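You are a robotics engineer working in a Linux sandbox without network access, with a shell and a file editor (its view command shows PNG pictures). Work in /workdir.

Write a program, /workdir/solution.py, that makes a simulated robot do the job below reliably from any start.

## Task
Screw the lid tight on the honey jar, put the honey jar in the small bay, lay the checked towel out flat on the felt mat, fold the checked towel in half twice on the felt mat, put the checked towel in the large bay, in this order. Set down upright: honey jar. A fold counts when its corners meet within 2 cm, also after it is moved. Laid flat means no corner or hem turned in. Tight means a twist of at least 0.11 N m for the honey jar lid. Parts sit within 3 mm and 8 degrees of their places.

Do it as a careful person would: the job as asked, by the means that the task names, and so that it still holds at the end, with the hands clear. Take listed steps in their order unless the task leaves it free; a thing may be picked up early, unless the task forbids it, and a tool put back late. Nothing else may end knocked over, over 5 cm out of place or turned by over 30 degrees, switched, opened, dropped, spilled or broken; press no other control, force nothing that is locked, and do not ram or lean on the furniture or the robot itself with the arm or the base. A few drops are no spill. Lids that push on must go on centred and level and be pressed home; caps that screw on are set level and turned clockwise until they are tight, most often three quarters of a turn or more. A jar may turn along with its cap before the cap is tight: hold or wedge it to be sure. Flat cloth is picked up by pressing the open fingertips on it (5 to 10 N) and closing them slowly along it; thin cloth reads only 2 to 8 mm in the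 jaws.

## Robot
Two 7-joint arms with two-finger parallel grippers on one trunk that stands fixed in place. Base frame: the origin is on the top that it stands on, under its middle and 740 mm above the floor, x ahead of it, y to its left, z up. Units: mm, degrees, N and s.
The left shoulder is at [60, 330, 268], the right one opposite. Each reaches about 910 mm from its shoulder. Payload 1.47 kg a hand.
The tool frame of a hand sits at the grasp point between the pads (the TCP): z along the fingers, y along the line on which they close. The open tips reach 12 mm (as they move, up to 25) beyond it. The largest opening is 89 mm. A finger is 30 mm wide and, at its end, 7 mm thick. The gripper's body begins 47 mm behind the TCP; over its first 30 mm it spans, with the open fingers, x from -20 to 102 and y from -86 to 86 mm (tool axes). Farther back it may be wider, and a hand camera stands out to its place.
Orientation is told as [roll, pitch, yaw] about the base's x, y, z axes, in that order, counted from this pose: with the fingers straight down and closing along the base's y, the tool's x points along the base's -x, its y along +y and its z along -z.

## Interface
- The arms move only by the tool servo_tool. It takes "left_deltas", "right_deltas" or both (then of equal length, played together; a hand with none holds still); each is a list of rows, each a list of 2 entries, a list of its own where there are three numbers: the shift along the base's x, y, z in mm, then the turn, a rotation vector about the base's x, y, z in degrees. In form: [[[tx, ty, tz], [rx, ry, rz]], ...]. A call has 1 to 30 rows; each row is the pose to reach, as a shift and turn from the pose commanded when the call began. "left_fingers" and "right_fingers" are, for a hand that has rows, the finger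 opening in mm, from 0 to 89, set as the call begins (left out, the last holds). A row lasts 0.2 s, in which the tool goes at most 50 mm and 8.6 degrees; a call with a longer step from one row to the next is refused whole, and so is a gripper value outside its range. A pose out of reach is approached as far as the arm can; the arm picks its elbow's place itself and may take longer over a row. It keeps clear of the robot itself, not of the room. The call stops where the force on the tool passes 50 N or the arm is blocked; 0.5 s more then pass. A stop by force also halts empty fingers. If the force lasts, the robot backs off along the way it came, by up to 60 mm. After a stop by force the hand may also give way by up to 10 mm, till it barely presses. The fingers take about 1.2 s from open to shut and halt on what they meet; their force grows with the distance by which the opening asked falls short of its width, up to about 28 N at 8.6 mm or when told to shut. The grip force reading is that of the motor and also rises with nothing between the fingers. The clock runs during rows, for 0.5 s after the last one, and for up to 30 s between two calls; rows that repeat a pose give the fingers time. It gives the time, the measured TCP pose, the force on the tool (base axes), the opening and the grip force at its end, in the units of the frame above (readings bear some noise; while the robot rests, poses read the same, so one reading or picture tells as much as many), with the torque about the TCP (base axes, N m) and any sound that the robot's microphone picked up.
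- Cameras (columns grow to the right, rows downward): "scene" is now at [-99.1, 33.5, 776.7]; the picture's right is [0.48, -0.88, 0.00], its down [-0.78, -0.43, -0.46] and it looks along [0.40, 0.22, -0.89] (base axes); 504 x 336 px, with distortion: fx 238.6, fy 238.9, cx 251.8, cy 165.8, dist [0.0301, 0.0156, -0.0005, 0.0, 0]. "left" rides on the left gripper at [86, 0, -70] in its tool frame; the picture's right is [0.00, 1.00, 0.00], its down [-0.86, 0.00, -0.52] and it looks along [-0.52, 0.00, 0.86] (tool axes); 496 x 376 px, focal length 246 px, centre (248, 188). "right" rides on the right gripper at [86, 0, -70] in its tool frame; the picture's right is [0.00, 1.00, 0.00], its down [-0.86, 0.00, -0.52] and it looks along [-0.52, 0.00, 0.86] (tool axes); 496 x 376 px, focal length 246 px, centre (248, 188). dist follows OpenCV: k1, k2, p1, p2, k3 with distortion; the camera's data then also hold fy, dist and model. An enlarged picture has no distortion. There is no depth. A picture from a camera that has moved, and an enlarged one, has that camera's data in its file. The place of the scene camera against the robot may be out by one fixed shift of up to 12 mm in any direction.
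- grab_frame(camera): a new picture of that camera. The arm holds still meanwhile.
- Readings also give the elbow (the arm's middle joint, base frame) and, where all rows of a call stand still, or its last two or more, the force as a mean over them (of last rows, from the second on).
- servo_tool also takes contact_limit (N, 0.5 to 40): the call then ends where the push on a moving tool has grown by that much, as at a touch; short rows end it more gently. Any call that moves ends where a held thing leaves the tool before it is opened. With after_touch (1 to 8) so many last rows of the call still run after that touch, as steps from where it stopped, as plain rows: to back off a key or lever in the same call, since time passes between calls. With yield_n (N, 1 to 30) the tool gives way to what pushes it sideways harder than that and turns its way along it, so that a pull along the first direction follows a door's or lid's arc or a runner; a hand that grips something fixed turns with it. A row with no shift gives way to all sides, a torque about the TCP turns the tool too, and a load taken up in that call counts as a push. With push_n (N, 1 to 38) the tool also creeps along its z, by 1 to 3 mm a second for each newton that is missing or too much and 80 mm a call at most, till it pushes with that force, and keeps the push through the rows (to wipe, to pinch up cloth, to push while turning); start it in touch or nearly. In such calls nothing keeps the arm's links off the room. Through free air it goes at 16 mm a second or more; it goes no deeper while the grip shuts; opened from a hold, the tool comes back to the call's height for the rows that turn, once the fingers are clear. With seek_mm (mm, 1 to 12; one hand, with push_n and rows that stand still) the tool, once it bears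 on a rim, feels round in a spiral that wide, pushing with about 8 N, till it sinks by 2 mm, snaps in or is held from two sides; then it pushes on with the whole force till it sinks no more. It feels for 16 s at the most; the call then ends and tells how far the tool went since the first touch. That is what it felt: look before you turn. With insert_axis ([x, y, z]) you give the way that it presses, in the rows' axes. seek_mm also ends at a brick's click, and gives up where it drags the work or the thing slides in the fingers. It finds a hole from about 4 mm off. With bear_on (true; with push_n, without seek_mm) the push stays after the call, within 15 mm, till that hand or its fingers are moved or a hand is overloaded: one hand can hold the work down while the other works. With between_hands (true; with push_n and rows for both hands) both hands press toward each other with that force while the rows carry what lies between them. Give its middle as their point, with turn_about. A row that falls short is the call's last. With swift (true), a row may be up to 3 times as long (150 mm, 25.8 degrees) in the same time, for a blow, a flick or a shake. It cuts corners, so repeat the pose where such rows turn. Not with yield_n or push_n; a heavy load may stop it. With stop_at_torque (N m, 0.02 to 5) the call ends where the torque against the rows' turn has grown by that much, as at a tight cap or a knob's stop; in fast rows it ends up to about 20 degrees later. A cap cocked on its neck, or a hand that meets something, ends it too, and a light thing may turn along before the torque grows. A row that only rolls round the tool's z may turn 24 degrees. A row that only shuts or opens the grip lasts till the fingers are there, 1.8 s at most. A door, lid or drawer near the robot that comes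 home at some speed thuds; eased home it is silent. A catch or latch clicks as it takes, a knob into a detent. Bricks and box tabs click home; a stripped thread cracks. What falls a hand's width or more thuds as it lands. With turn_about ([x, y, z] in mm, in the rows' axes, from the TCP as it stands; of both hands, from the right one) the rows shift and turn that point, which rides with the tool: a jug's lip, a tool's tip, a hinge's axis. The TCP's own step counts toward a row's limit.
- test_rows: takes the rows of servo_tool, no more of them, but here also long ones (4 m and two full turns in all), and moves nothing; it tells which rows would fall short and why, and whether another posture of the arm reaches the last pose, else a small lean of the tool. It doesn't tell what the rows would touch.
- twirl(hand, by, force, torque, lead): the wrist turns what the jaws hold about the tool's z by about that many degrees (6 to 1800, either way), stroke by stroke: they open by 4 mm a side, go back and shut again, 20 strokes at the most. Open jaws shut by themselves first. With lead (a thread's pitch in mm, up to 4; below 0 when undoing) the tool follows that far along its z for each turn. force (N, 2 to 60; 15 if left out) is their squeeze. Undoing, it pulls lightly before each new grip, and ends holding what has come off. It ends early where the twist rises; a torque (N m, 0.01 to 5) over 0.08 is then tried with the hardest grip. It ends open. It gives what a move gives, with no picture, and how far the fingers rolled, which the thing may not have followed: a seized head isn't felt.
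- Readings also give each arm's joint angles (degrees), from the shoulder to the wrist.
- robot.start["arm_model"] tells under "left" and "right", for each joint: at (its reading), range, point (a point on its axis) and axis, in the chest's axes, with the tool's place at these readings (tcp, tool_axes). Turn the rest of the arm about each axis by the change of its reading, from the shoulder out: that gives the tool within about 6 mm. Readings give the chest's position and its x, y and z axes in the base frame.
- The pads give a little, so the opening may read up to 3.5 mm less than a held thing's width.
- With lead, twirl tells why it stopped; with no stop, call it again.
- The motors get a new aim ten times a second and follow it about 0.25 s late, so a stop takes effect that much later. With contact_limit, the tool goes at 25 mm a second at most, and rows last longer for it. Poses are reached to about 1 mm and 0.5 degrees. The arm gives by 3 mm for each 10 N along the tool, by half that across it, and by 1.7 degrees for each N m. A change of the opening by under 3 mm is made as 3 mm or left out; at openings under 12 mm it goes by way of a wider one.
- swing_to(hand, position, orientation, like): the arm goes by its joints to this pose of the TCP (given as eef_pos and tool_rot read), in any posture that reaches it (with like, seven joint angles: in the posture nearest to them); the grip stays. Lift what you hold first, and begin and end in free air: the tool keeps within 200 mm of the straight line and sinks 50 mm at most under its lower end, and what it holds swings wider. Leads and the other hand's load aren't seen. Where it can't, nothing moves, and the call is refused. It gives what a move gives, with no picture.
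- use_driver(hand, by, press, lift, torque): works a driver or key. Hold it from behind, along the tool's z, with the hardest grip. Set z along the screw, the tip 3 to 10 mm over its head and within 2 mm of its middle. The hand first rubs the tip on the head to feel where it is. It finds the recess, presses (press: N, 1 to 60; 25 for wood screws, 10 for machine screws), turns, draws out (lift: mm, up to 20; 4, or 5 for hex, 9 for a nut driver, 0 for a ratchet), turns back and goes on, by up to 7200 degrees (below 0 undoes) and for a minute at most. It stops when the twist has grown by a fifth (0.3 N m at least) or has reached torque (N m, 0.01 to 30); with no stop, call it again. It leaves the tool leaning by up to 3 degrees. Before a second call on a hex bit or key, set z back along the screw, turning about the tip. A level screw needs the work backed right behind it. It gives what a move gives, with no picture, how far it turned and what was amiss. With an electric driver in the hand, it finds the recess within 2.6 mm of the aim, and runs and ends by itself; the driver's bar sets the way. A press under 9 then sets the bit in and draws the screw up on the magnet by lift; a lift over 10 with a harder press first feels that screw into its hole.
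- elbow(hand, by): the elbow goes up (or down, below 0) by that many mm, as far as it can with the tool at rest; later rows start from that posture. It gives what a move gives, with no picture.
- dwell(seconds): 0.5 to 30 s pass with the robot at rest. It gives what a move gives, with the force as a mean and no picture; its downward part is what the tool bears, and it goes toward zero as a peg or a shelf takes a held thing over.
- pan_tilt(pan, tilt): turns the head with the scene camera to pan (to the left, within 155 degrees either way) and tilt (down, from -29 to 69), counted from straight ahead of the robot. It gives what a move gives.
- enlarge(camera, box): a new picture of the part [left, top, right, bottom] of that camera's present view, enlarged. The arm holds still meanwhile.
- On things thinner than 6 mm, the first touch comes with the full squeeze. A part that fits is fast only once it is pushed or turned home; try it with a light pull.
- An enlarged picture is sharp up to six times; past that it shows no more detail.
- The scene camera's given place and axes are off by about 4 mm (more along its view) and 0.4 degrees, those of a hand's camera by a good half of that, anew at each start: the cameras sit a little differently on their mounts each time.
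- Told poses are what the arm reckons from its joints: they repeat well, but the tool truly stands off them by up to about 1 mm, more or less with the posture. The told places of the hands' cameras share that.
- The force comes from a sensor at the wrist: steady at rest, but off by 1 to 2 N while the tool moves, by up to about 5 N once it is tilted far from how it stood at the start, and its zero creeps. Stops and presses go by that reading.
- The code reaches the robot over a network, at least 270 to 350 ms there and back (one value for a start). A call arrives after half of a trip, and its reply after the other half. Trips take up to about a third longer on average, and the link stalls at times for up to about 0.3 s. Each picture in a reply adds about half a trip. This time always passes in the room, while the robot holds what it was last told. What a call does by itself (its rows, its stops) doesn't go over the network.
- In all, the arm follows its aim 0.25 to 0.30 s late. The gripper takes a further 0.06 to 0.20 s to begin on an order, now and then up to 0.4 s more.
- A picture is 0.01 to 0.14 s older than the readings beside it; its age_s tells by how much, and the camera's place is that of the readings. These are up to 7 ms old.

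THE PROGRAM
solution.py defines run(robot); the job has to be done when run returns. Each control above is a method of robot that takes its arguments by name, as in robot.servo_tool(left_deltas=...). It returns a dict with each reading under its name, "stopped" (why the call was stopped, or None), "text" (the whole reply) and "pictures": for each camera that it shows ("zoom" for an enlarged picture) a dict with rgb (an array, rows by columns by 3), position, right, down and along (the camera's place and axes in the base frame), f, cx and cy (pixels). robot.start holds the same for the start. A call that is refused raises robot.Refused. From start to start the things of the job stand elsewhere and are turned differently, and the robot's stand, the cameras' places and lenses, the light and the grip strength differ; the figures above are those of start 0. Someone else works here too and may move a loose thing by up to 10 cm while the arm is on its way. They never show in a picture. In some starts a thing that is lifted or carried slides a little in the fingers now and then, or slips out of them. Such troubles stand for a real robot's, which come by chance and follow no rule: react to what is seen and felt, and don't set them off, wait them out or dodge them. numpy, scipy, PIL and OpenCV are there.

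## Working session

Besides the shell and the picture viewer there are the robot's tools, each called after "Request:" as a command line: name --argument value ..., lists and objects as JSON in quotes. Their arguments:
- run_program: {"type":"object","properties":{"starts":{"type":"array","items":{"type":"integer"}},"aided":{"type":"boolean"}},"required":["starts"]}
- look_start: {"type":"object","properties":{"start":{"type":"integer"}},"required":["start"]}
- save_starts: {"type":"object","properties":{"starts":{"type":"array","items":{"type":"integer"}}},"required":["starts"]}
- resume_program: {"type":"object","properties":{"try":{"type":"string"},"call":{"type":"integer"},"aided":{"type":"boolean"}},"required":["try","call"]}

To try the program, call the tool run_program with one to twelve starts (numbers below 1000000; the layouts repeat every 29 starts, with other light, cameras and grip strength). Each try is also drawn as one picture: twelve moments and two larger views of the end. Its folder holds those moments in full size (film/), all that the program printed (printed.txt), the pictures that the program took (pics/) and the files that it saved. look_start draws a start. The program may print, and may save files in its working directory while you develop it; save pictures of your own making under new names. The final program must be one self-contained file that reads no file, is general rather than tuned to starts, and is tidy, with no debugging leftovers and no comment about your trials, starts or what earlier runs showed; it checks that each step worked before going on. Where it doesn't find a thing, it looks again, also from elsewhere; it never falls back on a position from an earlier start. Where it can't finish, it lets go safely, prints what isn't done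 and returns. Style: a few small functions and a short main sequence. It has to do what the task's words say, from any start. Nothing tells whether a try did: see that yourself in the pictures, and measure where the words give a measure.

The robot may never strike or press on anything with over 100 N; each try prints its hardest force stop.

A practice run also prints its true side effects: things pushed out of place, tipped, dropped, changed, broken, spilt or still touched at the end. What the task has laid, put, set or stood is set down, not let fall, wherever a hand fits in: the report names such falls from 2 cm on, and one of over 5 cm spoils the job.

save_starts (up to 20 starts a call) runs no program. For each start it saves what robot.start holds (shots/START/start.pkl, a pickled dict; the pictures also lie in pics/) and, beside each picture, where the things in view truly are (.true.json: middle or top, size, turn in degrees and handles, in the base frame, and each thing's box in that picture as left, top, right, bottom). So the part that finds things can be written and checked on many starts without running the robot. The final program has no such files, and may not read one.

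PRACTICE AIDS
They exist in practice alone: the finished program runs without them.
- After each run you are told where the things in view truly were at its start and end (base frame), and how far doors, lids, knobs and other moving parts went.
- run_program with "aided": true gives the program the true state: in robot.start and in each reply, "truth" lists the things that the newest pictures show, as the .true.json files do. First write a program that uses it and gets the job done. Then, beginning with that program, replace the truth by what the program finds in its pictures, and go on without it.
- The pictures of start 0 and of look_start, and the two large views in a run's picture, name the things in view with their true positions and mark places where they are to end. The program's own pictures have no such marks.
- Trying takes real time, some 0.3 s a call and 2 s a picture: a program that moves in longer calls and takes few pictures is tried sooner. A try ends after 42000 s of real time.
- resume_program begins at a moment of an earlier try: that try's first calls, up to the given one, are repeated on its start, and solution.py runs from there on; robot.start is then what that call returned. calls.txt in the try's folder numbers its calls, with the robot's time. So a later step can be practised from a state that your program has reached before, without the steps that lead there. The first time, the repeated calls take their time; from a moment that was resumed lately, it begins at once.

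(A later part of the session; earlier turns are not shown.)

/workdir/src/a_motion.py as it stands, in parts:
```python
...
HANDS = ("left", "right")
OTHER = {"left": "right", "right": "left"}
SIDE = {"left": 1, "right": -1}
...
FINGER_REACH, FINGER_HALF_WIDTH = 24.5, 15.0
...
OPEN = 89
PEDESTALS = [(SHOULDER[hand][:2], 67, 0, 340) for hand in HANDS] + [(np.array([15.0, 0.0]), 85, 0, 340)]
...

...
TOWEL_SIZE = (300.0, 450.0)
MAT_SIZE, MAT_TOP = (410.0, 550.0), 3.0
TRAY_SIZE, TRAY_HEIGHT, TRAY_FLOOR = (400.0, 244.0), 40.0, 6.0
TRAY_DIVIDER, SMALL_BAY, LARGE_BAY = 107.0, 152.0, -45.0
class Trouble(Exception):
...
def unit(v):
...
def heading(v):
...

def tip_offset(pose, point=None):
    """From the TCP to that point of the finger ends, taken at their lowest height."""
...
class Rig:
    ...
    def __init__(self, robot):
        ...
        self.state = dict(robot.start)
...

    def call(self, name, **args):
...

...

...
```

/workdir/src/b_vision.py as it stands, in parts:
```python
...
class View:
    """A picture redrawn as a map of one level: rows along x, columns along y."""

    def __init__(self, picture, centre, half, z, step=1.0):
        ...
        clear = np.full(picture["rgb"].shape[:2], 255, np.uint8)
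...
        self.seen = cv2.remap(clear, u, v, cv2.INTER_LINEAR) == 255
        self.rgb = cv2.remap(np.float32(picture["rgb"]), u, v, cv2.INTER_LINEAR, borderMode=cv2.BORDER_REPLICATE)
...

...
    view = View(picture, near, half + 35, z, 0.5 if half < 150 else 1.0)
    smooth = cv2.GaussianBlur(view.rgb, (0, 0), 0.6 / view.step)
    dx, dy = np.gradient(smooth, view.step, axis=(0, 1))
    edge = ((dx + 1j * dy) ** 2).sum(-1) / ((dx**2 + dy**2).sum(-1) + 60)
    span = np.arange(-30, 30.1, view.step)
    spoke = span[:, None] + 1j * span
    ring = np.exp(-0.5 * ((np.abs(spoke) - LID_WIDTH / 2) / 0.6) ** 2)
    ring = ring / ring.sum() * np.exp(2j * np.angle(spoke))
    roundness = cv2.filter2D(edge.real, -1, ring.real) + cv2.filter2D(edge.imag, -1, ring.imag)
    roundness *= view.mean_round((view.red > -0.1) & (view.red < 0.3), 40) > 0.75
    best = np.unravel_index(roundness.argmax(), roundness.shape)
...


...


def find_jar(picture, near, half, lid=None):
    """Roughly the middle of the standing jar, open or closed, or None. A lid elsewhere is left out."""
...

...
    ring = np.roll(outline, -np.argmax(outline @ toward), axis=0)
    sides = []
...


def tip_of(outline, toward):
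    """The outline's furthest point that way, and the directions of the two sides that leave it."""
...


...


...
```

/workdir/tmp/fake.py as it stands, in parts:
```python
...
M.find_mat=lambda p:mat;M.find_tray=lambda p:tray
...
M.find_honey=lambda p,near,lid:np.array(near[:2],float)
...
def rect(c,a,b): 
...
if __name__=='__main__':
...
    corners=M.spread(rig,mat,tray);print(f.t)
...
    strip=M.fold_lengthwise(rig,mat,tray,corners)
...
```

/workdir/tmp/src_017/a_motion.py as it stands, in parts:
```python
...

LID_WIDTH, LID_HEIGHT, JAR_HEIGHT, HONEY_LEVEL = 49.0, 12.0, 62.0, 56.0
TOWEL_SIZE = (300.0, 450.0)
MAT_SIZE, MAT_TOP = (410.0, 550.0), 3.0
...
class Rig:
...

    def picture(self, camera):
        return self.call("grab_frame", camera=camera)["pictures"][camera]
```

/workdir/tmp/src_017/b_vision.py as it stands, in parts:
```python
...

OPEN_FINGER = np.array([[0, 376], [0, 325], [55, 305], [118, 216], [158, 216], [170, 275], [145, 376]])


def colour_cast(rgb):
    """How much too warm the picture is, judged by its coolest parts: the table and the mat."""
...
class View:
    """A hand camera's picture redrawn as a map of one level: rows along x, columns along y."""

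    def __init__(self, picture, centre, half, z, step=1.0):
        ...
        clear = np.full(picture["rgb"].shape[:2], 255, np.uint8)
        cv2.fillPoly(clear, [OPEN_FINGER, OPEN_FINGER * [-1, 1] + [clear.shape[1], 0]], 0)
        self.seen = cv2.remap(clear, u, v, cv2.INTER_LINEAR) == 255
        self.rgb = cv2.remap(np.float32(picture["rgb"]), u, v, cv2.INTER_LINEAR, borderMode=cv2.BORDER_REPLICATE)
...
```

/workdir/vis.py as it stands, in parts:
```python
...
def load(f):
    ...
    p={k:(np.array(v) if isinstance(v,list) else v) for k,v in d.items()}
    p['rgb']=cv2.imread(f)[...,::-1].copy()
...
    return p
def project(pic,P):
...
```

View /workdir/tmp/m.png

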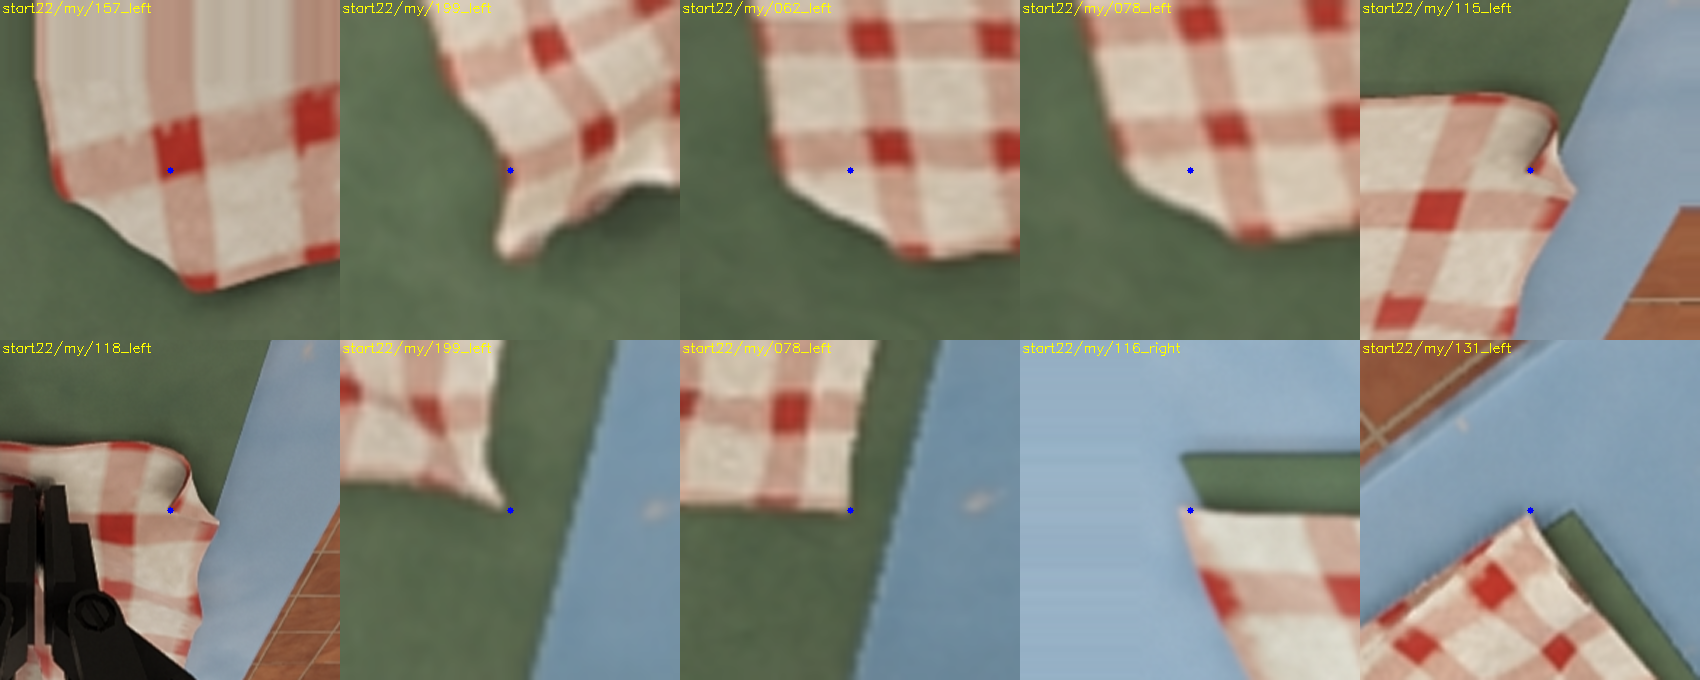

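```bash
cd /workdir; cp -r src tmp/src_017; python3 - <<'E'
p='src/b_vision.py';s=open(p).read()
s=s.replace('''OPEN_FINGER = np.array([[0, 376], [0, 325], [55, 305], [118, 216], [158, 216], [170, 275], [145, 376]])


''','')
s=s.replace('''        cv2.fillPoly(clear, [OPEN_FINGER, OPEN_FINGER * [-1, 1] + [clear.shape[1], 0]], 0)
''','''        for finger in picture["fingers"]:
            cv2.fillPoly(clear, [finger], 0)
''').replace("A hand camera's picture redrawn","A picture redrawn")
a=s.index('def find_lid');b=s.index('def find_jar')
s=s[:a]+'''def lid_match(picture, near, half, z):
    """How well a gold circle of the lid's size shows at this height, and the middle of its top."""
    view = View(picture, near, half + 35, z, 0.5 if half < 150 else 1.0)
    smooth = cv2.GaussianBlur(view.rgb, (0, 0), 0.6 / view.step)
    dx, dy = np.gradient(smooth, view.step, axis=(0, 1))
    edge = ((dx + 1j * dy) ** 2).sum(-1) / ((dx**2 + dy**2).sum(-1) + 60)
    span = np.arange(-30, 30.1, view.step)
    spoke = span[:, None] + 1j * span
    ring = np.exp(-0.5 * ((np.abs(spoke) - LID_WIDTH / 2) / 0.6) ** 2)
    ring = ring / ring.sum() * np.exp(2j * np.angle(spoke))
    roundness = cv2.filter2D(edge.real, -1, ring.real) + cv2.filter2D(edge.imag, -1, ring.imag)
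    roundness *= view.mean_round((view.red > -0.1) & (view.red < 0.3), 40) > 0.75
    best = np.unravel_index(roundness.argmax(), roundness.shape)
    return roundness[best], np.append(view.xy[best], z)


def find_lid(picture, near, half, levels=(LID_HEIGHT, LID_ON_JAR)):
    """The middle of the lid's top, at the level where it shows best, or None."""
    score, top = max((lid_match(picture, near, half, z) for z in levels), key=lambda match: match[0] - match[1][2] / 900)
    return top if score > 0.62 else None


'''+s[b:]
a=s.index('def tip_of')
s=s[:a]+'''def sides_from(outline, toward, start, end):
    """The outline's furthest point that way, and its stretches between these distances from it."""
    ring = np.roll(outline, -np.argmax(outline @ toward), axis=0)
    sides = []
    for way in (ring, ring[::-1]):
        gone = np.maximum.accumulate(np.linalg.norm(way - ring[0], axis=1))
        sides.append(way[(gone >= min(start, gone[-1] / 2)) & (gone <= end)])
    return ring[0], sides


def tip_of(outline, toward):
    """The outline's furthest point that way, and the directions of the two sides that leave it."""
    tip, sides = sides_from(outline, toward, 20, 60)
    return tip, [unit(side[-1] - tip) for side in sides]


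def corner_of(outline, toward):
    """Where the two sides at the outline's furthest point that way meet, and how much cloth is missing there."""
    tip, sides = sides_from(outline, toward, 50, 110)
    normals = np.array([across(unit(side[-1] - side[0])) for side in sides])
    if abs(np.linalg.det(normals)) < 0.7:
        return tip, 100.0
    corner = np.linalg.solve(normals, [normal @ side.mean(0) for normal, side in zip(normals, sides)])
    return corner, np.linalg.norm(outline - corner, axis=1).min()


def upper_flap(picture, outline):
    """Of the two flaps of a towel laid down by its diagonal: the hand on the upper one's side, and its tip."""
    flaps = {hand: tip_of(outline, np.array([1, 0.5 * SIDE[hand]])) for hand in HANDS}
    left, right = flaps["left"][0], flaps["right"][0]
    between = outline[(outline[:, 1] < left[1]) & (outline[:, 1] > right[1]) & (outline[:, 0] > min(left[0], right[0]) - 120)]
    if left[1] - right[1] < 80 or not len(between):
        return ("left" if left[1] + right[1] > 0 else "right"), max(left, right, key=lambda tip: tip[0])
    view = View(picture, between[between[:, 0].argmin()] - [48, 0], 32, MAT_TOP)
    slope = np.dstack(np.gradient(view.red))
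    strength = np.linalg.norm(slope, axis=-1) + 1e-9
    # Where the flaps overlap, the stripes run along the hems of the upper one.
    agreement = lambda hand: sum((strength**2 * np.exp(-(slope @ side / strength / 0.2) ** 2)).sum() for side in flaps[hand][1])
    hand = max(HANDS, key=agreement)
    print("flaps", left, right, [round(agreement(h), 1) for h in HANDS])
    return hand, flaps[hand][0]
'''
open(p,'w').write(s)

p='src/a_motion.py';s=open(p).read()
s=s.replace('''LID_WIDTH, LID_HEIGHT, JAR_HEIGHT, HONEY_LEVEL = 49.0, 12.0, 62.0, 56.0
''','''FINGER_IN_VIEW = np.array([[0, 376], [0, 325], [55, 305], [118, 216], [158, 216], [170, 275], [145, 376]])

LID_WIDTH, LID_HEIGHT, LID_ON_JAR, JAR_HEIGHT, HONEY_LEVEL = 49.0, 12.0, 65.5, 62.0, 56.0
''').replace('''(np.array([15.0, 0.0]), 85, 0, 340)]

''','''(np.array([15.0, 0.0]), 85, 0, 340)]
''')
s=s.replace('''        self.pinched = {}
''','''        self.taken = {}  # hand: the pose in which it took the jar or the lid
        self.pinched = {}  # hand: the point of its finger ends that holds the towel
''')
s=s.replace('''    def picture(self, camera):
        return self.call("grab_frame", camera=camera)["pictures"][camera]
''','''    def picture(self, hand):
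        picture = self.call("grab_frame", camera=hand)["pictures"][hand]
        return dict(picture, fingers=[FINGER_IN_VIEW, FINGER_IN_VIEW * [-1, 1] + [picture["rgb"].shape[1], 0]])

    def overview(self):
        """The table between the arms, as the head sees it."""
        self.call("pan_tilt", pan=0, tilt=60)
        return dict(self.call("enlarge", camera="scene", box=[156, 102, 348, 230])["pictures"]["zoom"], fingers=[])
''')
open(p,'w').write(s)
p='vis.py';s=open(p).read()
s=s.replace("p['rgb']=cv2.imread(f)[...,::-1].copy();return p","""p['rgb']=cv2.imread(f)[...,::-1].copy()
    F=np.array([[0, 376], [0, 325], [55, 305], [118, 216], [158, 216], [170, 275], [145, 376]])
    p['fingers']=[F,F*[-1,1]+[496,0]] if f.endswith(('left.png','right.png')) else []
    return p""")
open(p,'w').write(s)
E
cat > src/d_jar.py <<'E'
# ---------------------------------------------------------------- the jar

LID_LOOSE, LID_TIGHT = 67.0, 64.0
TWIST_WANTED = 0.15
JAR_VIEWPOINTS = [(420, -230, 330, 190), (400, -360, 330, 150), (330, -80, 330, 220), (430, 0, 330, 180)]


def locate(rig, hand, name, finder, near=None, turn=180):
    """Find the thing, and hover over it until it is seen right under the hand."""
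    for first in range(6):
        if near is None:
            viewpoints = np.roll(JAR_VIEWPOINTS, -(first // 2), axis=0)
            near = search(rig, hand, name, lambda picture: finder(picture, (310, -200), 290), viewpoints)
        seen = finder(look(rig, hand, near, CLEAR_HEIGHT, bearing(hand, near) + turn), near, 110)
        if seen is not None and np.linalg.norm(seen[:2] - near[:2]) < 20:
            return seen
        near = seen
    raise Trouble(f"the {name} was not found from close by")


def lid_on_jar(picture, near, half):
    return find_lid(picture, near, half, [LID_ON_JAR])


def holds_jar(rig, hand):
    return 44 < rig.width(hand) < 56


def check_holds(rig, hand, name):
    if not holds_jar(rig, hand):
        raise Trouble(f"the {name} is not in the {hand} hand")


def grasp(rig, hand, name, xy, top, tips):
    """Take a round thing from above, with the finger ends at the given height."""
    pose = reach(hand, [*xy[:2], tips + FINGER_REACH], rig.pose(hand)[5])
    rig.go(hand, tips_at(pose, xy[:2], top + 12), fingers=72)
    low = tips_at(pose, xy[:2], tips)
    if lower(rig, hand, low, 6) > low[2] + 4:
        raise Trouble(f"the fingers landed on something at the {name}")
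    rig.grip([hand], 0)
    check_holds(rig, hand, name)
    rig.taken[hand] = rig.pose(hand)
    return rig.pose(hand)


def set_down(rig, hand, name, pose):
    """Lower the held thing to about this pose, and let go once it stands."""
    rig.go(hand, placed(pose, z=pose[2] + 18))
    check_holds(rig, hand, name)
    lower(rig, hand, placed(pose, z=pose[2] - 10), 2.5)
    open_up(rig, hand)


def open_up(rig, hand):
    rig.grip([hand], 70)
    rig.taken.pop(hand, None)
    withdraw(rig, hand)


def clear_spots(mat):
    """Places beside the mat that suit both arms, the best first."""
    edge = mat.at(0, -MAT_SIZE[1] / 2)[1]
    return [np.array([x, min(edge - 45, -130) - y]) for y in (0, 70, 140) for x in (350, 385, 315)]


def make_room(rig, mat, lid):
    """Find the open jar, and see that the hand can stand upright over it and get at the lid."""
    finder = lambda picture, near, half: find_jar(picture, near, half, lid)
    jar = locate(rig, "right", "jar", finder)
    if radius("right", jar) > 255 and np.linalg.norm(jar - lid[:2]) > 125:
        return jar
    spot = max(clear_spots(mat), key=lambda spot: min(np.linalg.norm(spot - lid[:2]), 140))
    start = grasp(rig, "right", "jar", jar, JAR_HEIGHT, 22)
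    end = placed(start, start[:2] + spot - jar)
    rig.go("right", placed(start, z=start[2] + 25), rest=1)
    rig.go("right", placed(end, z=end[2] + 25), step=30)
    set_down(rig, "right", "jar", end)
    return spot


def aim_lid(rig, held, lid, jar):
    """Carry the lid to the jar, and tell where the jar's mouth is."""
    for _ in range(4):
        shift = np.append(jar - lid[:2] - 25 * tool_axes(held)[:2, 0], 130)
        rig.go("right", held + np.append(shift, [0, 0, 0]))
        check_holds(rig, "right", "lid")
        picture, top = rig.picture("right"), lid + shift
        seen = find_jar(picture, jar, 130, top)
        if seen is None:
            break
        if np.linalg.norm(seen - jar) < 20:
            # The jaws centre the lid, so its seeming offset between them is the camera's error.
            sideways, in_hand = tool_axes(held)[:2, 1], find_lid(picture, top, 10, [top[2]])
            error = 0 if in_hand is None else (in_hand[:2] - rig.pose("right")[:2]) @ sideways
            mouth = find_honey(picture, seen, top)
            return (seen if mouth is None else mouth) - error * sideways
        jar = seen
    raise Trouble("the jar was not where it had been")


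def seat_lid(rig, seat):
    """Lower the lid on the neck and feel for the place where it sinks; tell whether it did."""
    rig.go("right", placed(seat, z=seat[2] + 18))
    if lower(rig, "right", placed(seat, z=seat[2] - 3), 2.5) > seat[2] + 2:
        rig.grip(["right"], 0, rows=3, push_n=6, seek_mm=7, insert_axis=[0, 0, -1])
    check_holds(rig, "right", "lid")
    return abs(rig.pose("right")[2] - seat[2] + 3) < 6


def put_lid_on(rig, mat):
    """Lay the lid on the jar, unless it is there already, and tell where the jar stands."""
    lid = locate(rig, "right", "lid", find_lid)
    if lid[2] == LID_ON_JAR:
        return lid[:2]
    jar = make_room(rig, mat, lid)
    lid = locate(rig, "right", "lid", lambda *view: find_lid(*view, [LID_HEIGHT]), lid)
    held = grasp(rig, "right", "lid", lid, LID_HEIGHT, 1.5)
    rig.go("right", placed(held, held[:2] + 30 * direction(bearing("right", held)), held[2] + 100))
    for _ in range(3):
        jar = aim_lid(rig, held, lid, jar)
        if seat_lid(rig, placed(held, held[:2] + jar - lid[:2], held[2] + LID_LOOSE - LID_HEIGHT)):
            open_up(rig, "right")
            return jar
        withdraw(rig, "right")
    raise Trouble("the lid did not sink on the neck")


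def run_lid_down(rig, jar):
    """Turn the lid down its thread and lift the jar by it."""
    lid = locate(rig, "right", "lid on the jar", lid_on_jar, jar, turn=335)
    empty = rig.read("right", "force")[2]
    grasp(rig, "right", "lid", lid, LID_LOOSE, LID_LOOSE - LID_HEIGHT + 1)
    rig.grip(["right"], 0, rows=2, push_n=4)
    for _ in range(2):
        rig.call("servo_tool", right_deltas=[[[0, 0, 0], [0, 0, -14 * row]] for row in range(1, 11)], push_n=4)
    standing = rig.taken["right"] = rig.pose("right") * [1, 1, 1, 0, 0, 1]
    rig.go("right", placed(standing, z=standing[2] + 10), rest=3)
    if empty - rig.read("right", "force")[2] < 1.1:
        raise Trouble("the lid did not take the thread")
    return standing


def twist(rig):
    rig.grip(["right"], 0, rows=4)
    return rig.read("right", "ft_torque")[2]


def turn_lid_tight(rig):
    """Turn the lid of the jar that the left hand holds until the wrist feels enough twist."""
    check_holds(rig, "left", "jar")
    slack = twist(rig)
    for _ in range(24):
        if rig.read("right", "joint angles")[6] > 152:
            rig.grip(["right"], 66)
            rig.go("right", rig.pose("right") + [0, 0, 0, 0, 0, 80])
            rig.grip(["right"], 0)
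        rig.call("servo_tool", right_deltas=[[[0, 0, -0.03 * row], [0, 0, -3 * row]] for row in range(1, 7)],
                 stop_at_torque=0.13)
        if abs(twist(rig) - slack) > TWIST_WANTED:
            return
    raise Trouble("the lid did not get tight")


def close_jar(rig, mat):
    """Screw the lid on with the right hand while the left holds the jar, and tell where it stands."""
    park(rig, "left")
    standing = run_lid_down(rig, put_lid_on(rig, mat))
    spot = clear_spots(mat)[0]
    rig.go("right", placed(standing, z=105), placed(standing, spot, 105), placed(standing, spot, 205), step=30)
    check_holds(rig, "right", "jar")
    side = np.array([*spot, 150, -89.8, 0, 270])
    beside = placed(side, spot + [0, 120], 210)
    rig.swing("left", beside, like=[35, 10, 0, 145, 115, 79, 23])
    side[5] = beside[5] = yaw_along([0, 1], rig.pose("left")[5])
    try:
        rig.go("left", placed(side, spot + [0, 60]), side, fingers=80)
        rig.grip(["left"], 0)
        turn_lid_tight(rig)
    finally:
        rig.grip(["left"], 80)
        rig.go("left", placed(side, spot + [0, 60]), beside)
    set_down(rig, "right", "jar", placed(rig.pose("right") * [1, 1, 1, 0, 0, 1], z=standing[2]))
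    return spot


def stow_jar(rig, tray, jar):
    """Stand the closed jar in the small bay."""
    park(rig, "right")
    tray = locate_tray(rig, tray.centre)
    bay = tray.at(SMALL_BAY, 0)
    lid = locate(rig, "left", "jar", lid_on_jar, jar)
    start = grasp(rig, "left", "jar", lid, LID_TIGHT, 24)
    end = np.array([*bay, start[2] + TRAY_FLOOR, *start[3:5], yaw_along(tray.axes[0], 180)])
    rig.go("left", placed(start, z=165), rest=1)
    rig.go("left", placed(end, [400, (lid[1] + bay[1]) / 2], 165), placed(end, z=165), rest=1)
    rig.go("left", placed(end, z=end[2] + TRAY_HEIGHT + 5))
    if lower(rig, "left", placed(end, z=end[2] + 18), 3) > end[2] + 22:
        raise Trouble("the jar met something above the bay")
    set_down(rig, "left", "jar", end)
    if find_lid(look(rig, "left", bay, CLEAR_HEIGHT + 20, end[5]), bay, 20, [LID_TIGHT + TRAY_FLOOR]) is None:
        raise Trouble("the jar is not seen standing in the small bay")
    return tray
E
cat > src/e_cloth.py <<'E'
# ---------------------------------------------------------------- handling cloth

PINCH_OPENING, PINCH_FORCE, PAD_INSET = 44, 7, 12
LAYER = 1.5
LANE = 320
AHEAD, LEFTWARD = np.eye(2)
VARIANT = {}


def see_towel(rig, mat, tray):
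    """The outline of the whole towel, seen from high above the mat."""
    park(rig, "right")
    shifts = [(140, -40, 410, 180), (150, -200, 430, 170), (60, 60, 410, 200)]
    finder = lambda picture: find_towel(picture, tray, mat.at(0, -100), 550)
    return search(rig, "left", "towel", finder, np.add(shifts, [*mat.centre, 0, 0]))


def see_tip(rig, hand, tray, near, toward):
    """Hover by the towel's furthest point that way until it is seen close to the hand; give the outline there."""
    for _ in range(5):
        spot = near + direction(bearing(hand, near)) * max(30, 290 - radius(hand, near))
        outline = find_towel(look(rig, hand, spot, 220), tray, near, 190)
        tip = near - 110 * unit(toward) if outline is None else tip_of(outline, toward)[0]
        if np.linalg.norm(tip - near) < 75:
            return outline
        near = tip
    raise Trouble("no corner of the towel was found")


def holding(hand, point, yaw, pinched=None, axis=None):
    """A pose with the finger ends at the point, turned to the yaw as far as the wrist allows."""
    yaw = np.clip(yaw, bearing(hand, point) + 15, bearing(hand, point) + 345)
    return tips_at(reach(hand, np.add(point, [0, 0, FINGER_REACH]), yaw, axis), point[:2], point[2], pinched)


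def pinching(hand, xy, closing, about=None):
    """The pose in which both finger ends lie on cloth at this place and close that way."""
    yaw = yaw_along(across(closing), bearing(hand, xy) + 180 if about is None else about)
    return holding(hand, [*xy, MAT_TOP + LAYER], yaw, axis=closing)


def tips(rig, hand):
    pose = rig.pose(hand)
    return pose[:3] + tip_offset(pose, rig.pinched[hand])


def span_of(rig):
    return np.linalg.norm(tips(rig, "left") - tips(rig, "right"))


def press(rig, hand, low, opening, force):
    """Come down from above with this opening and bear on the cloth."""
    if np.linalg.norm(low[:2] - rig.pose(hand)[:2]) > 200:
        travel(rig, hand, placed(low, z=CLEAR_HEIGHT))
    rig.go(hand, placed(low, z=low[2] + 75), fingers=opening)
    rig.go(hand, low, step=30)
    rig.grip([hand], opening, rows=3, push_n=force)


def rise(rig, hands, by, **options):
    return rig.move({hand: [rig.pose(hand) + [0, 0, by, 0, 0, 0]] for hand in hands}, step=25, **options)


def pinch(rig, hand, low, opening=PINCH_OPENING, layers=1):
    """Press the open fingertips on the cloth and close them; tell whether it then hangs on."""
    press(rig, hand, low, opening, PINCH_FORCE)
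    rig.grip([hand], 0, rows=2, push_n=PINCH_FORCE)
    rise(rig, [hand], 14, may_stop=True)
    rig.pinched[hand] = touching_point(low)
    if rig.width(hand) < 1.3 * layers:
        release(rig, [hand])
    return hand in rig.pinched


def release(rig, hands, opening=PINCH_OPENING):
    rig.grip(hands, opening, rows=3)
    rise(rig, hands, 45)
    for hand in hands:
        rig.pinched.pop(hand, None)


def pinch_tip(rig, hand, tray, near, toward, ridge):
    """Take hold of the towel's furthest point that way.

    The fingers close along one of its sides, since cloth that is pushed on the bias
    shears instead of buckling; a narrow tip is taken across.
    """
    for attempt in range(4):
        near, sides = tip_of(see_tip(rig, hand, tray, near, toward), toward)
        opening = PINCH_OPENING + 6 * attempt
        closing, other = sorted(sides, key=lambda side: abs(side @ ridge))
        spot = near + closing * (opening / 2 + 9) + across(closing) * np.sign(across(closing) @ other) * PAD_INSET
        if closing @ other > 0.55 and attempt % 2 == 0:
            closing, spot = across(unit(closing + other)), near + 30 * unit(closing + other)
        if pinch(rig, hand, pinching(hand, spot, closing), opening):
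            return
    raise Trouble("the towel's corner could not be pinched")


def check_pinches(rig):
    for hand in rig.pinched:
        if rig.width(hand) < 0.7:
            raise Trouble(f"the towel slipped from the {hand} hand")


def carry(rig, ways, turn=0, **options):
    """Take the finger ends of each hand through its points, turning the hands meanwhile."""
    poses = {}
    for hand, points in ways.items():
        corners = np.array([tips(rig, hand), *points], float)
        shares = np.linspace(0, 1, 3 * len(points) + 1)[1:]
        path = np.stack([np.interp(shares, np.linspace(0, 1, len(corners)), column) for column in corners.T], -1)
        yaw = rig.pose(hand)[5]
        poses[hand] = [holding(hand, point, yaw + turn * share, rig.pinched[hand]) for point, share in zip(path, shares)]
    rig.move(poses, **options)
    check_pinches(rig)


def carry_edge(rig, middles, span, **options):
    """Carry the cloth with the hands side by side, the point between them passing through the middles."""
    turn = 90 - heading(tips(rig, "left") - tips(rig, "right"))
    ways = {hand: [np.add(middle, [0, SIDE[hand] * span / 2, 0]) for middle in middles] for hand in HANDS}
    carry(rig, ways, turn, **options)


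def hang_between(rig, middle, most):
    """Lift the cloth with both hands and draw them apart until it is taut; tell how far apart they got."""
    carry_edge(rig, [middle], min(span_of(rig), most) - 12)
    more = np.array([0, (most - span_of(rig)) / 2, 0, 0, 0, 0])
    rig.move({hand: [rig.pose(hand) + SIDE[hand] * more] for hand in HANDS}, contact_limit=2.5, may_stop=True)
    check_pinches(rig)
    print("span", span_of(rig))
    return span_of(rig)


def drop_end(rig, hand):
    carry(rig, {hand: [[*tips(rig, hand)[:2], 25]]})
    release(rig, [hand])
E
cat > src/f_towel.py <<'E'
# ---------------------------------------------------------------- spreading the towel

DIAGONAL_SPAN, LONG_EDGE_SPAN = 455, 350


def table_edge(mat):
    return mat.at(MAT_SIZE[0] / 2 + 30, 0)[0]


def towel_place(mat):
    """The middle of the flat towel's near edge: far out and to the right, clear of the left arm's foot."""
    ahead, left = mat.at(MAT_SIZE[0] / 2 - TOWEL_SIZE[0] - 10, (TOWEL_SIZE[1] - MAT_SIZE[1]) / 2 + 10)
    return np.array([max(ahead, 132), left])


def take_heap(rig, mat, tray):
    """Pinch the towel where it juts out most, and tell with which hand."""
    outline = see_towel(rig, mat, tray)
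    middle = outline.mean(0)
    hand = "left" if middle[1] > -60 else "right"
    park(rig, OTHER[hand])
    handy = np.array([radius(hand, point) > 250 and point[0] < table_edge(mat) - 15 for point in outline])
    point = outline[np.argmax(np.linalg.norm(outline - middle, axis=1) * handy)]
    pinch_tip(rig, hand, tray, point, unit(point - middle), across(direction(bearing(hand, point))))
    return hand


def take_tail(rig, hand, tray):
    """Let the towel hang from one hand, draw it out along the table, and pinch its tail with the other."""
    side, top = SIDE[hand], np.array([LANE, -150 * SIDE[hand], 560])
    turn = bearing(hand, top) + 180 + 45 * side - rig.pose(hand)[5]
    carry(rig, {hand: [[LANE, tips(rig, hand)[1] * 0.5, 330], top]}, turn, rest=4)
    carry(rig, {hand: [[LANE, 230 * side, 270], [LANE, 490 * side, 150]]})
    pinch_tip(rig, OTHER[hand], tray, np.array([LANE, 70.0 * side]), -side * LEFTWARD, LEFTWARD)


def hold_diagonal(rig, mat, tray):
    """End with two opposite corners in the hands: the tail of a freely hanging cloth is a corner."""
    hand = take_heap(rig, mat, tray)
    for _ in range(6):
        take_tail(rig, hand, tray)
        if span_of(rig) > 330 and hang_between(rig, [LANE + 40, 0, 320], DIAGONAL_SPAN + 15) > DIAGONAL_SPAN:
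            return
        if tips(rig, OTHER[hand])[2] < 100:
            carry_edge(rig, [[LANE + 40, 0, 320]], span_of(rig) - 12)
        release(rig, [hand])
        park(rig, hand)
        hand = OTHER[hand]
    raise Trouble("the towel did not come untangled")


def hold_long_edge(rig, mat, tray):
    """Lay the towel down by its diagonal, so that both other corners show, and swap to the upper one."""
    span, line = span_of(rig), table_edge(mat) - 250
    carry_edge(rig, [[line + 300, 0, 320], [line + 300, 0, 130]], span)
    carry_edge(rig, [[line, 0, 80]], span, step=30)
    picture = rig.overview()
    outline = find_towel(picture, tray, (line + 150, 0), 180)
    if outline is None:
        raise Trouble("the towel's flaps were not seen")
    hand, tip = upper_flap(picture, outline)
    drop_end(rig, hand)
    pinch_tip(rig, hand, tray, tip, np.array([1, 0.4 * SIDE[hand]]), unit(tip - tips(rig, OTHER[hand])[:2]))


def lay_outward(rig, mat):
    """Draw the towel, held by a long edge, out over the table until that edge hangs over the far side."""
    near, y = towel_place(mat)
    span = hang_between(rig, [LANE, y, 310], TOWEL_SIZE[1] - 10) - 4
    if span < LONG_EDGE_SPAN:
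        raise Trouble("the hands do not hold a long edge")
    carry_edge(rig, [[215, y, 300]], span, rest=2)
    carry_edge(rig, [[345, y, 180], [table_edge(mat) + 45, y, 40]], span, step=30)
    release(rig, HANDS)


def see_near_corners(rig, mat, tray):
    """The corners of the towel's near edge, and whether both lie out flat."""
    corners, missing = {}, []
    for hand in HANDS:
        near, toward = [table_edge(mat) - 215, towel_place(mat)[1] + SIDE[hand] * TOWEL_SIZE[1] / 2], SIDE[hand] * LEFTWARD - AHEAD
        corners[hand], gap = corner_of(see_tip(rig, hand, tray, np.array(near), toward), toward)
        missing.append(gap)
    print("near", corners, missing)
    return corners, max(missing) < 8 and abs(np.linalg.norm(corners["left"] - corners["right"]) - TOWEL_SIZE[1]) < 25


def draw_in(rig, mat, corners):
    """Press on the near corners and slide the towel in over the table's edge, which combs out the far ones."""
    ways = {}
    for hand in HANDS:
        inset = PAD_INSET * (AHEAD - SIDE[hand] * LEFTWARD)
        start = corners[hand] + inset
        end = towel_place(mat) + SIDE[hand] * (TOWEL_SIZE[1] / 2 + 2) * LEFTWARD + inset
        yaw = bearing(hand, end) + 180
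        low = holding(hand, [*start, MAT_TOP + LAYER], yaw, np.array([0, 0, FINGER_REACH]))
        press(rig, hand, low, 0, 5)
        ways[hand] = [holding(hand, [*xy, MAT_TOP], yaw, np.array([0, 0, FINGER_REACH])) for xy in np.linspace(start, end, 5)[1:]]
    rig.move(ways, step=12, push_n=5)
    rise(rig, HANDS, 45)


def flat_corners(outline):
    """The towel's corners by (far or near, left or right), and whether it lies flat."""
    found = {(ahead, left): corner_of(outline, np.array([ahead, left])) for ahead in (1, -1) for left in (1, -1)}
    share = cv2.contourArea(np.float32(outline)) / np.prod(TOWEL_SIZE)
    print("flat", round(share, 3), found)
    return {key: corner for key, (corner, _) in found.items()}, share > 0.95 and max(gap for _, gap in found.values()) < 10


def spread(rig, mat, tray):
    """Lay the towel out flat on the mat, and tell where its corners are."""
    hold_diagonal(rig, mat, tray)
    hold_long_edge(rig, mat, tray)
    for _ in range(4):
        lay_outward(rig, mat)
        edge, smooth = see_near_corners(rig, mat, tray)
        ahead = -1
        if smooth:
            draw_in(rig, mat, edge)
            corners, flat = flat_corners(see_towel(rig, mat, tray))
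            if flat:
                return corners
            edge, ahead = {hand: corners[1, SIDE[hand]] for hand in HANDS}, 1
        for hand in HANDS:
            pinch_tip(rig, hand, tray, edge[hand], np.array([0.6 * ahead, SIDE[hand]]), LEFTWARD)
    raise Trouble("the towel does not lie flat")


# ---------------------------------------------------------------- folding and stowing it

def side_middle(rig, hand, tray, near, outward, height, yaw):
    """The middle of the towel's side that faces outward, and that side's direction."""
    outline = find_towel(look(rig, hand, near, height, yaw), tray, near, 1.3 * height + 40)
    if outline is None:
        raise Trouble("the towel was not where it had been")
    ends = [corner_of(outline, 0.6 * outward + way * across(outward))[0] for way in (1, -1)]
    along = unit(ends[0] - ends[1])
    middle = outline[(np.abs((outline - sum(ends) / 2) @ along) < 25) & ((outline - sum(ends) / 2) @ outward > -45)]
    if not len(middle):
        raise Trouble("the towel's side is not straight")
    print("side", ends)
    return sum(ends) / 2 + across(along) * np.median((middle - sum(ends) / 2) @ across(along)), along, outline


def check_size(rig, mat, tray, size, name):
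    outline = see_towel(rig, mat, tray)
    box = Box(outline)
    print(name, box.centre, box.size, cv2.contourArea(np.float32(outline)) / box.size.prod())
    if not box.measures(size, 45):
        raise Trouble(f"the {name} fold is not even")
    return box


def fold_lengthwise(rig, mat, tray, corners):
    """Lift the towel by the middles of its short sides, so that the halves hang together, and lay it down again."""
    for hand in HANDS:
        outward, yaw = SIDE[hand] * LEFTWARD, 180 + 90 * SIDE[hand]
        middle = (corners[1, SIDE[hand]] + corners[-1, SIDE[hand]]) / 2
        middle, along, _ = side_middle(rig, hand, tray, middle, outward, 160, yaw)
        spot = middle - PAD_INSET * outward + VARIANT.get("stagger", 0) / 2 * AHEAD
        if not pinch(rig, hand, pinching(hand, spot, along, yaw)):
            raise Trouble("the towel's side could not be pinched")
    x, y, _ = (tips(rig, "left") + tips(rig, "right")) / 2
    span = hang_between(rig, [x, y, 180], span_of(rig) + 8) - 3
    edge = table_edge(mat)
    carry_edge(rig, [[edge + 45, y, 180], [edge + 45, y, 50]], span)
    carry_edge(rig, [[edge - 120, y, 30], [edge - 185, y, MAT_TOP + 5]], span, step=25)
    release(rig, HANDS, 30)
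    return check_size(rig, mat, tray, (TOWEL_SIZE[0] / 2, TOWEL_SIZE[1]), "first")


def leaning(xy, lean, yaw=180):
    """A pose whose lower finger corners touch the cloth at this place, with the wrist leaning that far ahead."""
    pose = np.array([0, 0, 0, 0, lean, yaw], float)
    corner = np.array([np.sign(lean) * FINGER_HALF_WIDTH, 0, FINGER_REACH])
    return tips_at(pose, xy, MAT_TOP + LAYER, corner)


def shift_pair(rig, middles, turn=0, **options):
    """Move both hands as one, the point between their finger ends passing through the middles."""
    centre = (tips(rig, "left") + tips(rig, "right")) / 2
    ways = {hand: [] for hand in HANDS}
    for hand in HANDS:
        pose = rig.pose(hand)
        for count, middle in enumerate(middles, 1):
            angle = turn * count / len(middles)
            spin = Rotation.from_euler("z", angle, degrees=True)
            ways[hand].append(np.array([*(middle + spin.apply(pose[:3] - centre)), *spin.apply([*pose[3:5], 0])[:2], pose[5] + angle]))
    rig.move(ways, **options)
    check_pinches(rig)


def fold_across(rig, mat, tray, strip):
    """Lift the strip by its middle and lay it down doubled.

    A pinch takes only the layer that it touches, so the upper hem is first pushed back from the lower one.
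    """
    hem, _, outline = side_middle(rig, "left", tray, strip.at(strip.size[0] / 2 - 20, 0), AHEAD, 230, 180)
    lean = 17
    if VARIANT.get("peel"):
        press(rig, "left", leaning(hem - 18 * AHEAD, lean), PINCH_OPENING, 4)
        rig.go("left", rig.pose("left") - [VARIANT["peel"], 0, 0, 0, 0, 0], step=5, push_n=4)
        rise(rig, ["left"], 45)
        hem, _, outline = side_middle(rig, "left", tray, hem - 20 * AHEAD, AHEAD, 230, 180)
    crease = np.array([outline[np.abs(outline[:, 1] - hem[1]) < 25, 0].min(), hem[1]])
    if not pinch(rig, "left", leaning(hem - 5 * AHEAD, lean)):
        raise Trouble("the strip's hem could not be pinched")
    low = leaning(crease + 4 * AHEAD, -lean)
    travel(rig, "right", low + [-60, -120, 120, 0, 0, 0])
    rig.go("right", low + [-25, 0, 75, 0, 0, 0], fingers=PINCH_OPENING)
    if not pinch(rig, "right", low):
        raise Trouble("the strip's crease could not be pinched")
    x, y, _ = (tips(rig, "left") + tips(rig, "right")) / 2
    shift_pair(rig, [[x, y, 245]], step=30)
    rig.call("grab_frame", camera="scene")
    edge = table_edge(mat)
    if VARIANT.get("comb"):
        y = min(y, 110)
        shift_pair(rig, np.linspace([x, y, 245], [edge + 45, y, 245], 5)[1:], 90)
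        shift_pair(rig, [[edge + 45, y, 60], [edge - 190, y, 35], [edge - 255, y, MAT_TOP + 8]], step=25)
    else:
        shift_pair(rig, [[x, y + 70, 235]], rest=2)
        shift_pair(rig, [[x, y - 60, 140], [x, y - 170, 40], [x, y - 200, MAT_TOP + 8]], step=25)
    release(rig, HANDS, 30)
    rig.go("right", rig.pose("right") + [-30, -120, 70, 0, 0, 0])
    return check_size(rig, mat, tray, np.divide(TOWEL_SIZE, 2), "second")


def scooping(edge, outward, opening, tilt):
    """The pose with one finger on the mat just outside the edge, and the other a little higher over the cloth."""
    yaw = yaw_along(across(outward), bearing("left", edge) + 180)
    pose = np.array([0, 0, 0, *(tilt * across(outward)), yaw])
    pose = tips_at(pose, edge + (5 - opening / 2) * outward, MAT_TOP + (opening / 2 + 7) * np.sin(np.radians(tilt)))
    return pose


def stow_towel(rig, tray, packet):
    """Scoop up the folded towel by its open end and lay it in the large bay."""
    outward = packet.axes[0] if VARIANT.get("comb") else packet.axes[1]
    length = packet.size.max()
    yaw = yaw_along(outward, 225)
    for opening, tilt in VARIANT.get("scoops", [(70, 7)]):
        end, along, _ = side_middle(rig, "left", tray, packet.centre + outward * (length / 2 - 20), outward, 160, yaw)
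        if pinch(rig, "left", scooping(end, outward, opening, tilt), opening, layers=3.5):
            break
    else:
        raise Trouble("the folded towel could not be picked up whole")
    carry(rig, {"left": [[*(packet.centre + outward * 40), 110], [*(packet.centre - outward * 40), length + 45]]}, step=25)
    rig.call("grab_frame", camera="scene")
    turn = heading(tray.axes[0]) - heading(outward)
    carry(rig, {"left": [[*tray.at(LARGE_BAY + 60, -80), length + 45], [*tray.at(LARGE_BAY - 110, 0), length + 30]]}, turn, step=30, rest=3)
    carry(rig, {"left": [[*tray.at(LARGE_BAY - 115, 0), length - 35], [*tray.at(LARGE_BAY, 0), 115],
                         [*tray.at(LARGE_BAY + 70, 0), 45], [*tray.at(LARGE_BAY + 85, 0), TRAY_FLOOR + 8]]}, step=20)
    release(rig, ["left"])
    look(rig, "left", tray.at(LARGE_BAY + 60, 0), 260, 180)
E
rm src/e_towel.py
cat > src/g_main.py <<'E'
# ---------------------------------------------------------------- the job

def let_go(rig):
    """Put down whatever the hands hold, and raise them."""
    for hand in list(rig.taken):
        if holds_jar(rig, hand):
            withdraw(rig, hand)
            start, here = rig.taken[hand], rig.pose(hand)
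            rig.go(hand, placed(here, z=165), placed(start, [400, (here[1] + start[1]) / 2], 165), placed(start, z=165))
            set_down(rig, hand, "jar", start)
    rig.taken.clear()
    for hand in [hand for hand in rig.pinched if rig.width(hand) < 0.7]:
        release(rig, [hand])
        park(rig, hand)
    if len(rig.pinched) == 2:
        carry_edge(rig, [[LANE, 60, 300], [LANE, 60, 60]], max(span_of(rig) - 40, 130))
    for hand in rig.pinched if len(rig.pinched) == 1 else []:
        park(rig, OTHER[hand])
        carry(rig, {hand: [[*tips(rig, hand)[:2], 330], [LANE, 60, 450], [LANE, 60, 60]]})
    if rig.pinched:
        release(rig, list(rig.pinched))
    for hand in HANDS:
        open_up(rig, hand)


def keep_trying(rig, tries, step, *args):
    """Do a step; after trouble let go and begin it anew."""
    for left in reversed(range(tries)):
        try:
            return step(rig, *args)
        except Trouble as trouble:
            print(f"{step.__name__}: {trouble}")
            let_go(rig)
            if not left:
                raise


def fold_and_stow(rig, mat, tray):
    strip = fold_lengthwise(rig, mat, tray, spread(rig, mat, tray))
    stow_towel(rig, tray, fold_across(rig, mat, tray, strip))
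E
python3 - <<'E'
import re
p='/workdir/tmp/fake.py';s=open(p).read()
s=s[:s.index('M.find_lid=')]+'''M.find_lid=lambda p,near,half,levels=(12,):np.array([200.,-200,levels[0]]) if half>200 else np.array([*near[:2],levels[0]],float)
M.find_honey=lambda p,near,lid:np.array(near[:2],float)
M.find_jar=lambda p,near,half,lid=None:np.array([230.,-300]) if half>200 else np.array(near[:2],float)
def rect(c,a,b): 
    k=np.array([[a,b],[a,-b],[-a,-b],[-a,b],[a,b]])/2+c;return np.vstack([np.linspace(k[i],k[i+1],200)[:-1] for i in range(4)])
S={'o':rect([310,70],300,450)}
M.find_towel=lambda p,tray,near,half:S['o']
M.Rig.picture=lambda s,h:None;M.Rig.overview=lambda s:None
M.upper_flap=lambda p,o:('right',np.array([480.,-90]))
def see_tip(rig,hand,tray,near,toward):
    M.look(rig,hand,near,220);return rect(near-np.where(toward>=0,1,-1)*[100,100],200,200)
M.see_tip=see_tip
if __name__=='__main__':
  for comb in(0,1):
    M.VARIANT.update(comb=comb,peel=20);f.w=50;f.t=0;f.s['right_force']=[0,0,0];f.s['right_ft_torque']=[0,0,0];S['o']=rect([310,70],300,450)
    mat,tray=M.survey(rig);jar=M.close_jar(rig,mat);tray=M.stow_jar(rig,tray,jar);print(f.t,f.n);f.w=6
    corners=M.spread(rig,mat,tray);print(f.t)
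    cs=M.check_size
    M.check_size=lambda *a:(S.update(o=rect([385,70],150,450)),cs(*a))[1]
    strip=M.fold_lengthwise(rig,mat,tray,corners)
    M.check_size=lambda *a:(S.update(o=rect([350,70],225,150) if comb else rect([385,0],150,225)),cs(*a))[1]
    M.stow_towel(rig,tray,M.fold_across(rig,mat,tray,strip));print(f.t,f.n);M.check_size=cs;M.let_go(rig)
'''
open(p,'w').write(s)
E
cd tmp; python3 fake.py 2>&1 | cut -c1-200
```

```text
120.99999999999993 66
span 470.0
span 440.0
near {'left': array([285., 295.]), 'right': array([ 285., -155.])} [np.float64(0.0), np.float64(0.0)]
flat 1.0 {(1, 1): (array([460., 295.]), np.float64(0.0)), (1, -1): (array([ 460., -155.]), np.float64(0.0)), (-1, 1): (array([160., 295.]), np.float64(0.0)), (-1, -1): (array([ 160., -155.]), np.float
235.8
side [array([160., 295.]), array([460., 295.])]
side [array([ 460., -155.]), array([ 160., -155.])]
span 434.0
first [385.  70.] [150. 450.] 1.0
side [array([460., 295.]), array([ 460., -155.])]
side [array([460., 295.]), array([ 460., -155.])]
second [385.   0.] [150. 225.] 1.0
side [array([310. , 112.5]), array([460. , 112.5])]
371.3000000000003 191
119.69999999999993 260
span 470.0
span 440.0
near {'left': array([285., 295.]), 'right': array([ 285., -155.])} [np.float64(0.0), np.float64(0.0)]
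flat 1.0 {(1, 1): (array([460., 295.]), np.float64(0.0)), (1, -1): (array([ 460., -155.]), np.float64(0.0)), (-1, 1): (array([160., 295.]), np.float64(0.0)), (-1, -1): (array([ 160., -155.]), np.float
234.50000000000003
side [array([160., 295.]), array([460., 295.])]
side [array([ 460., -155.]), array([ 160., -155.])]
span 434.0
first [385.  70.] [150. 450.] 1.0
side [array([460., 295.]), array([ 460., -155.])]
side [array([460., 295.]), array([ 460., -155.])]
second [350.  70.] [225. 150.] 1.0
side [array([462.5, 145. ]), array([462.5,  -5. ])]
372.2000000000004 385
```

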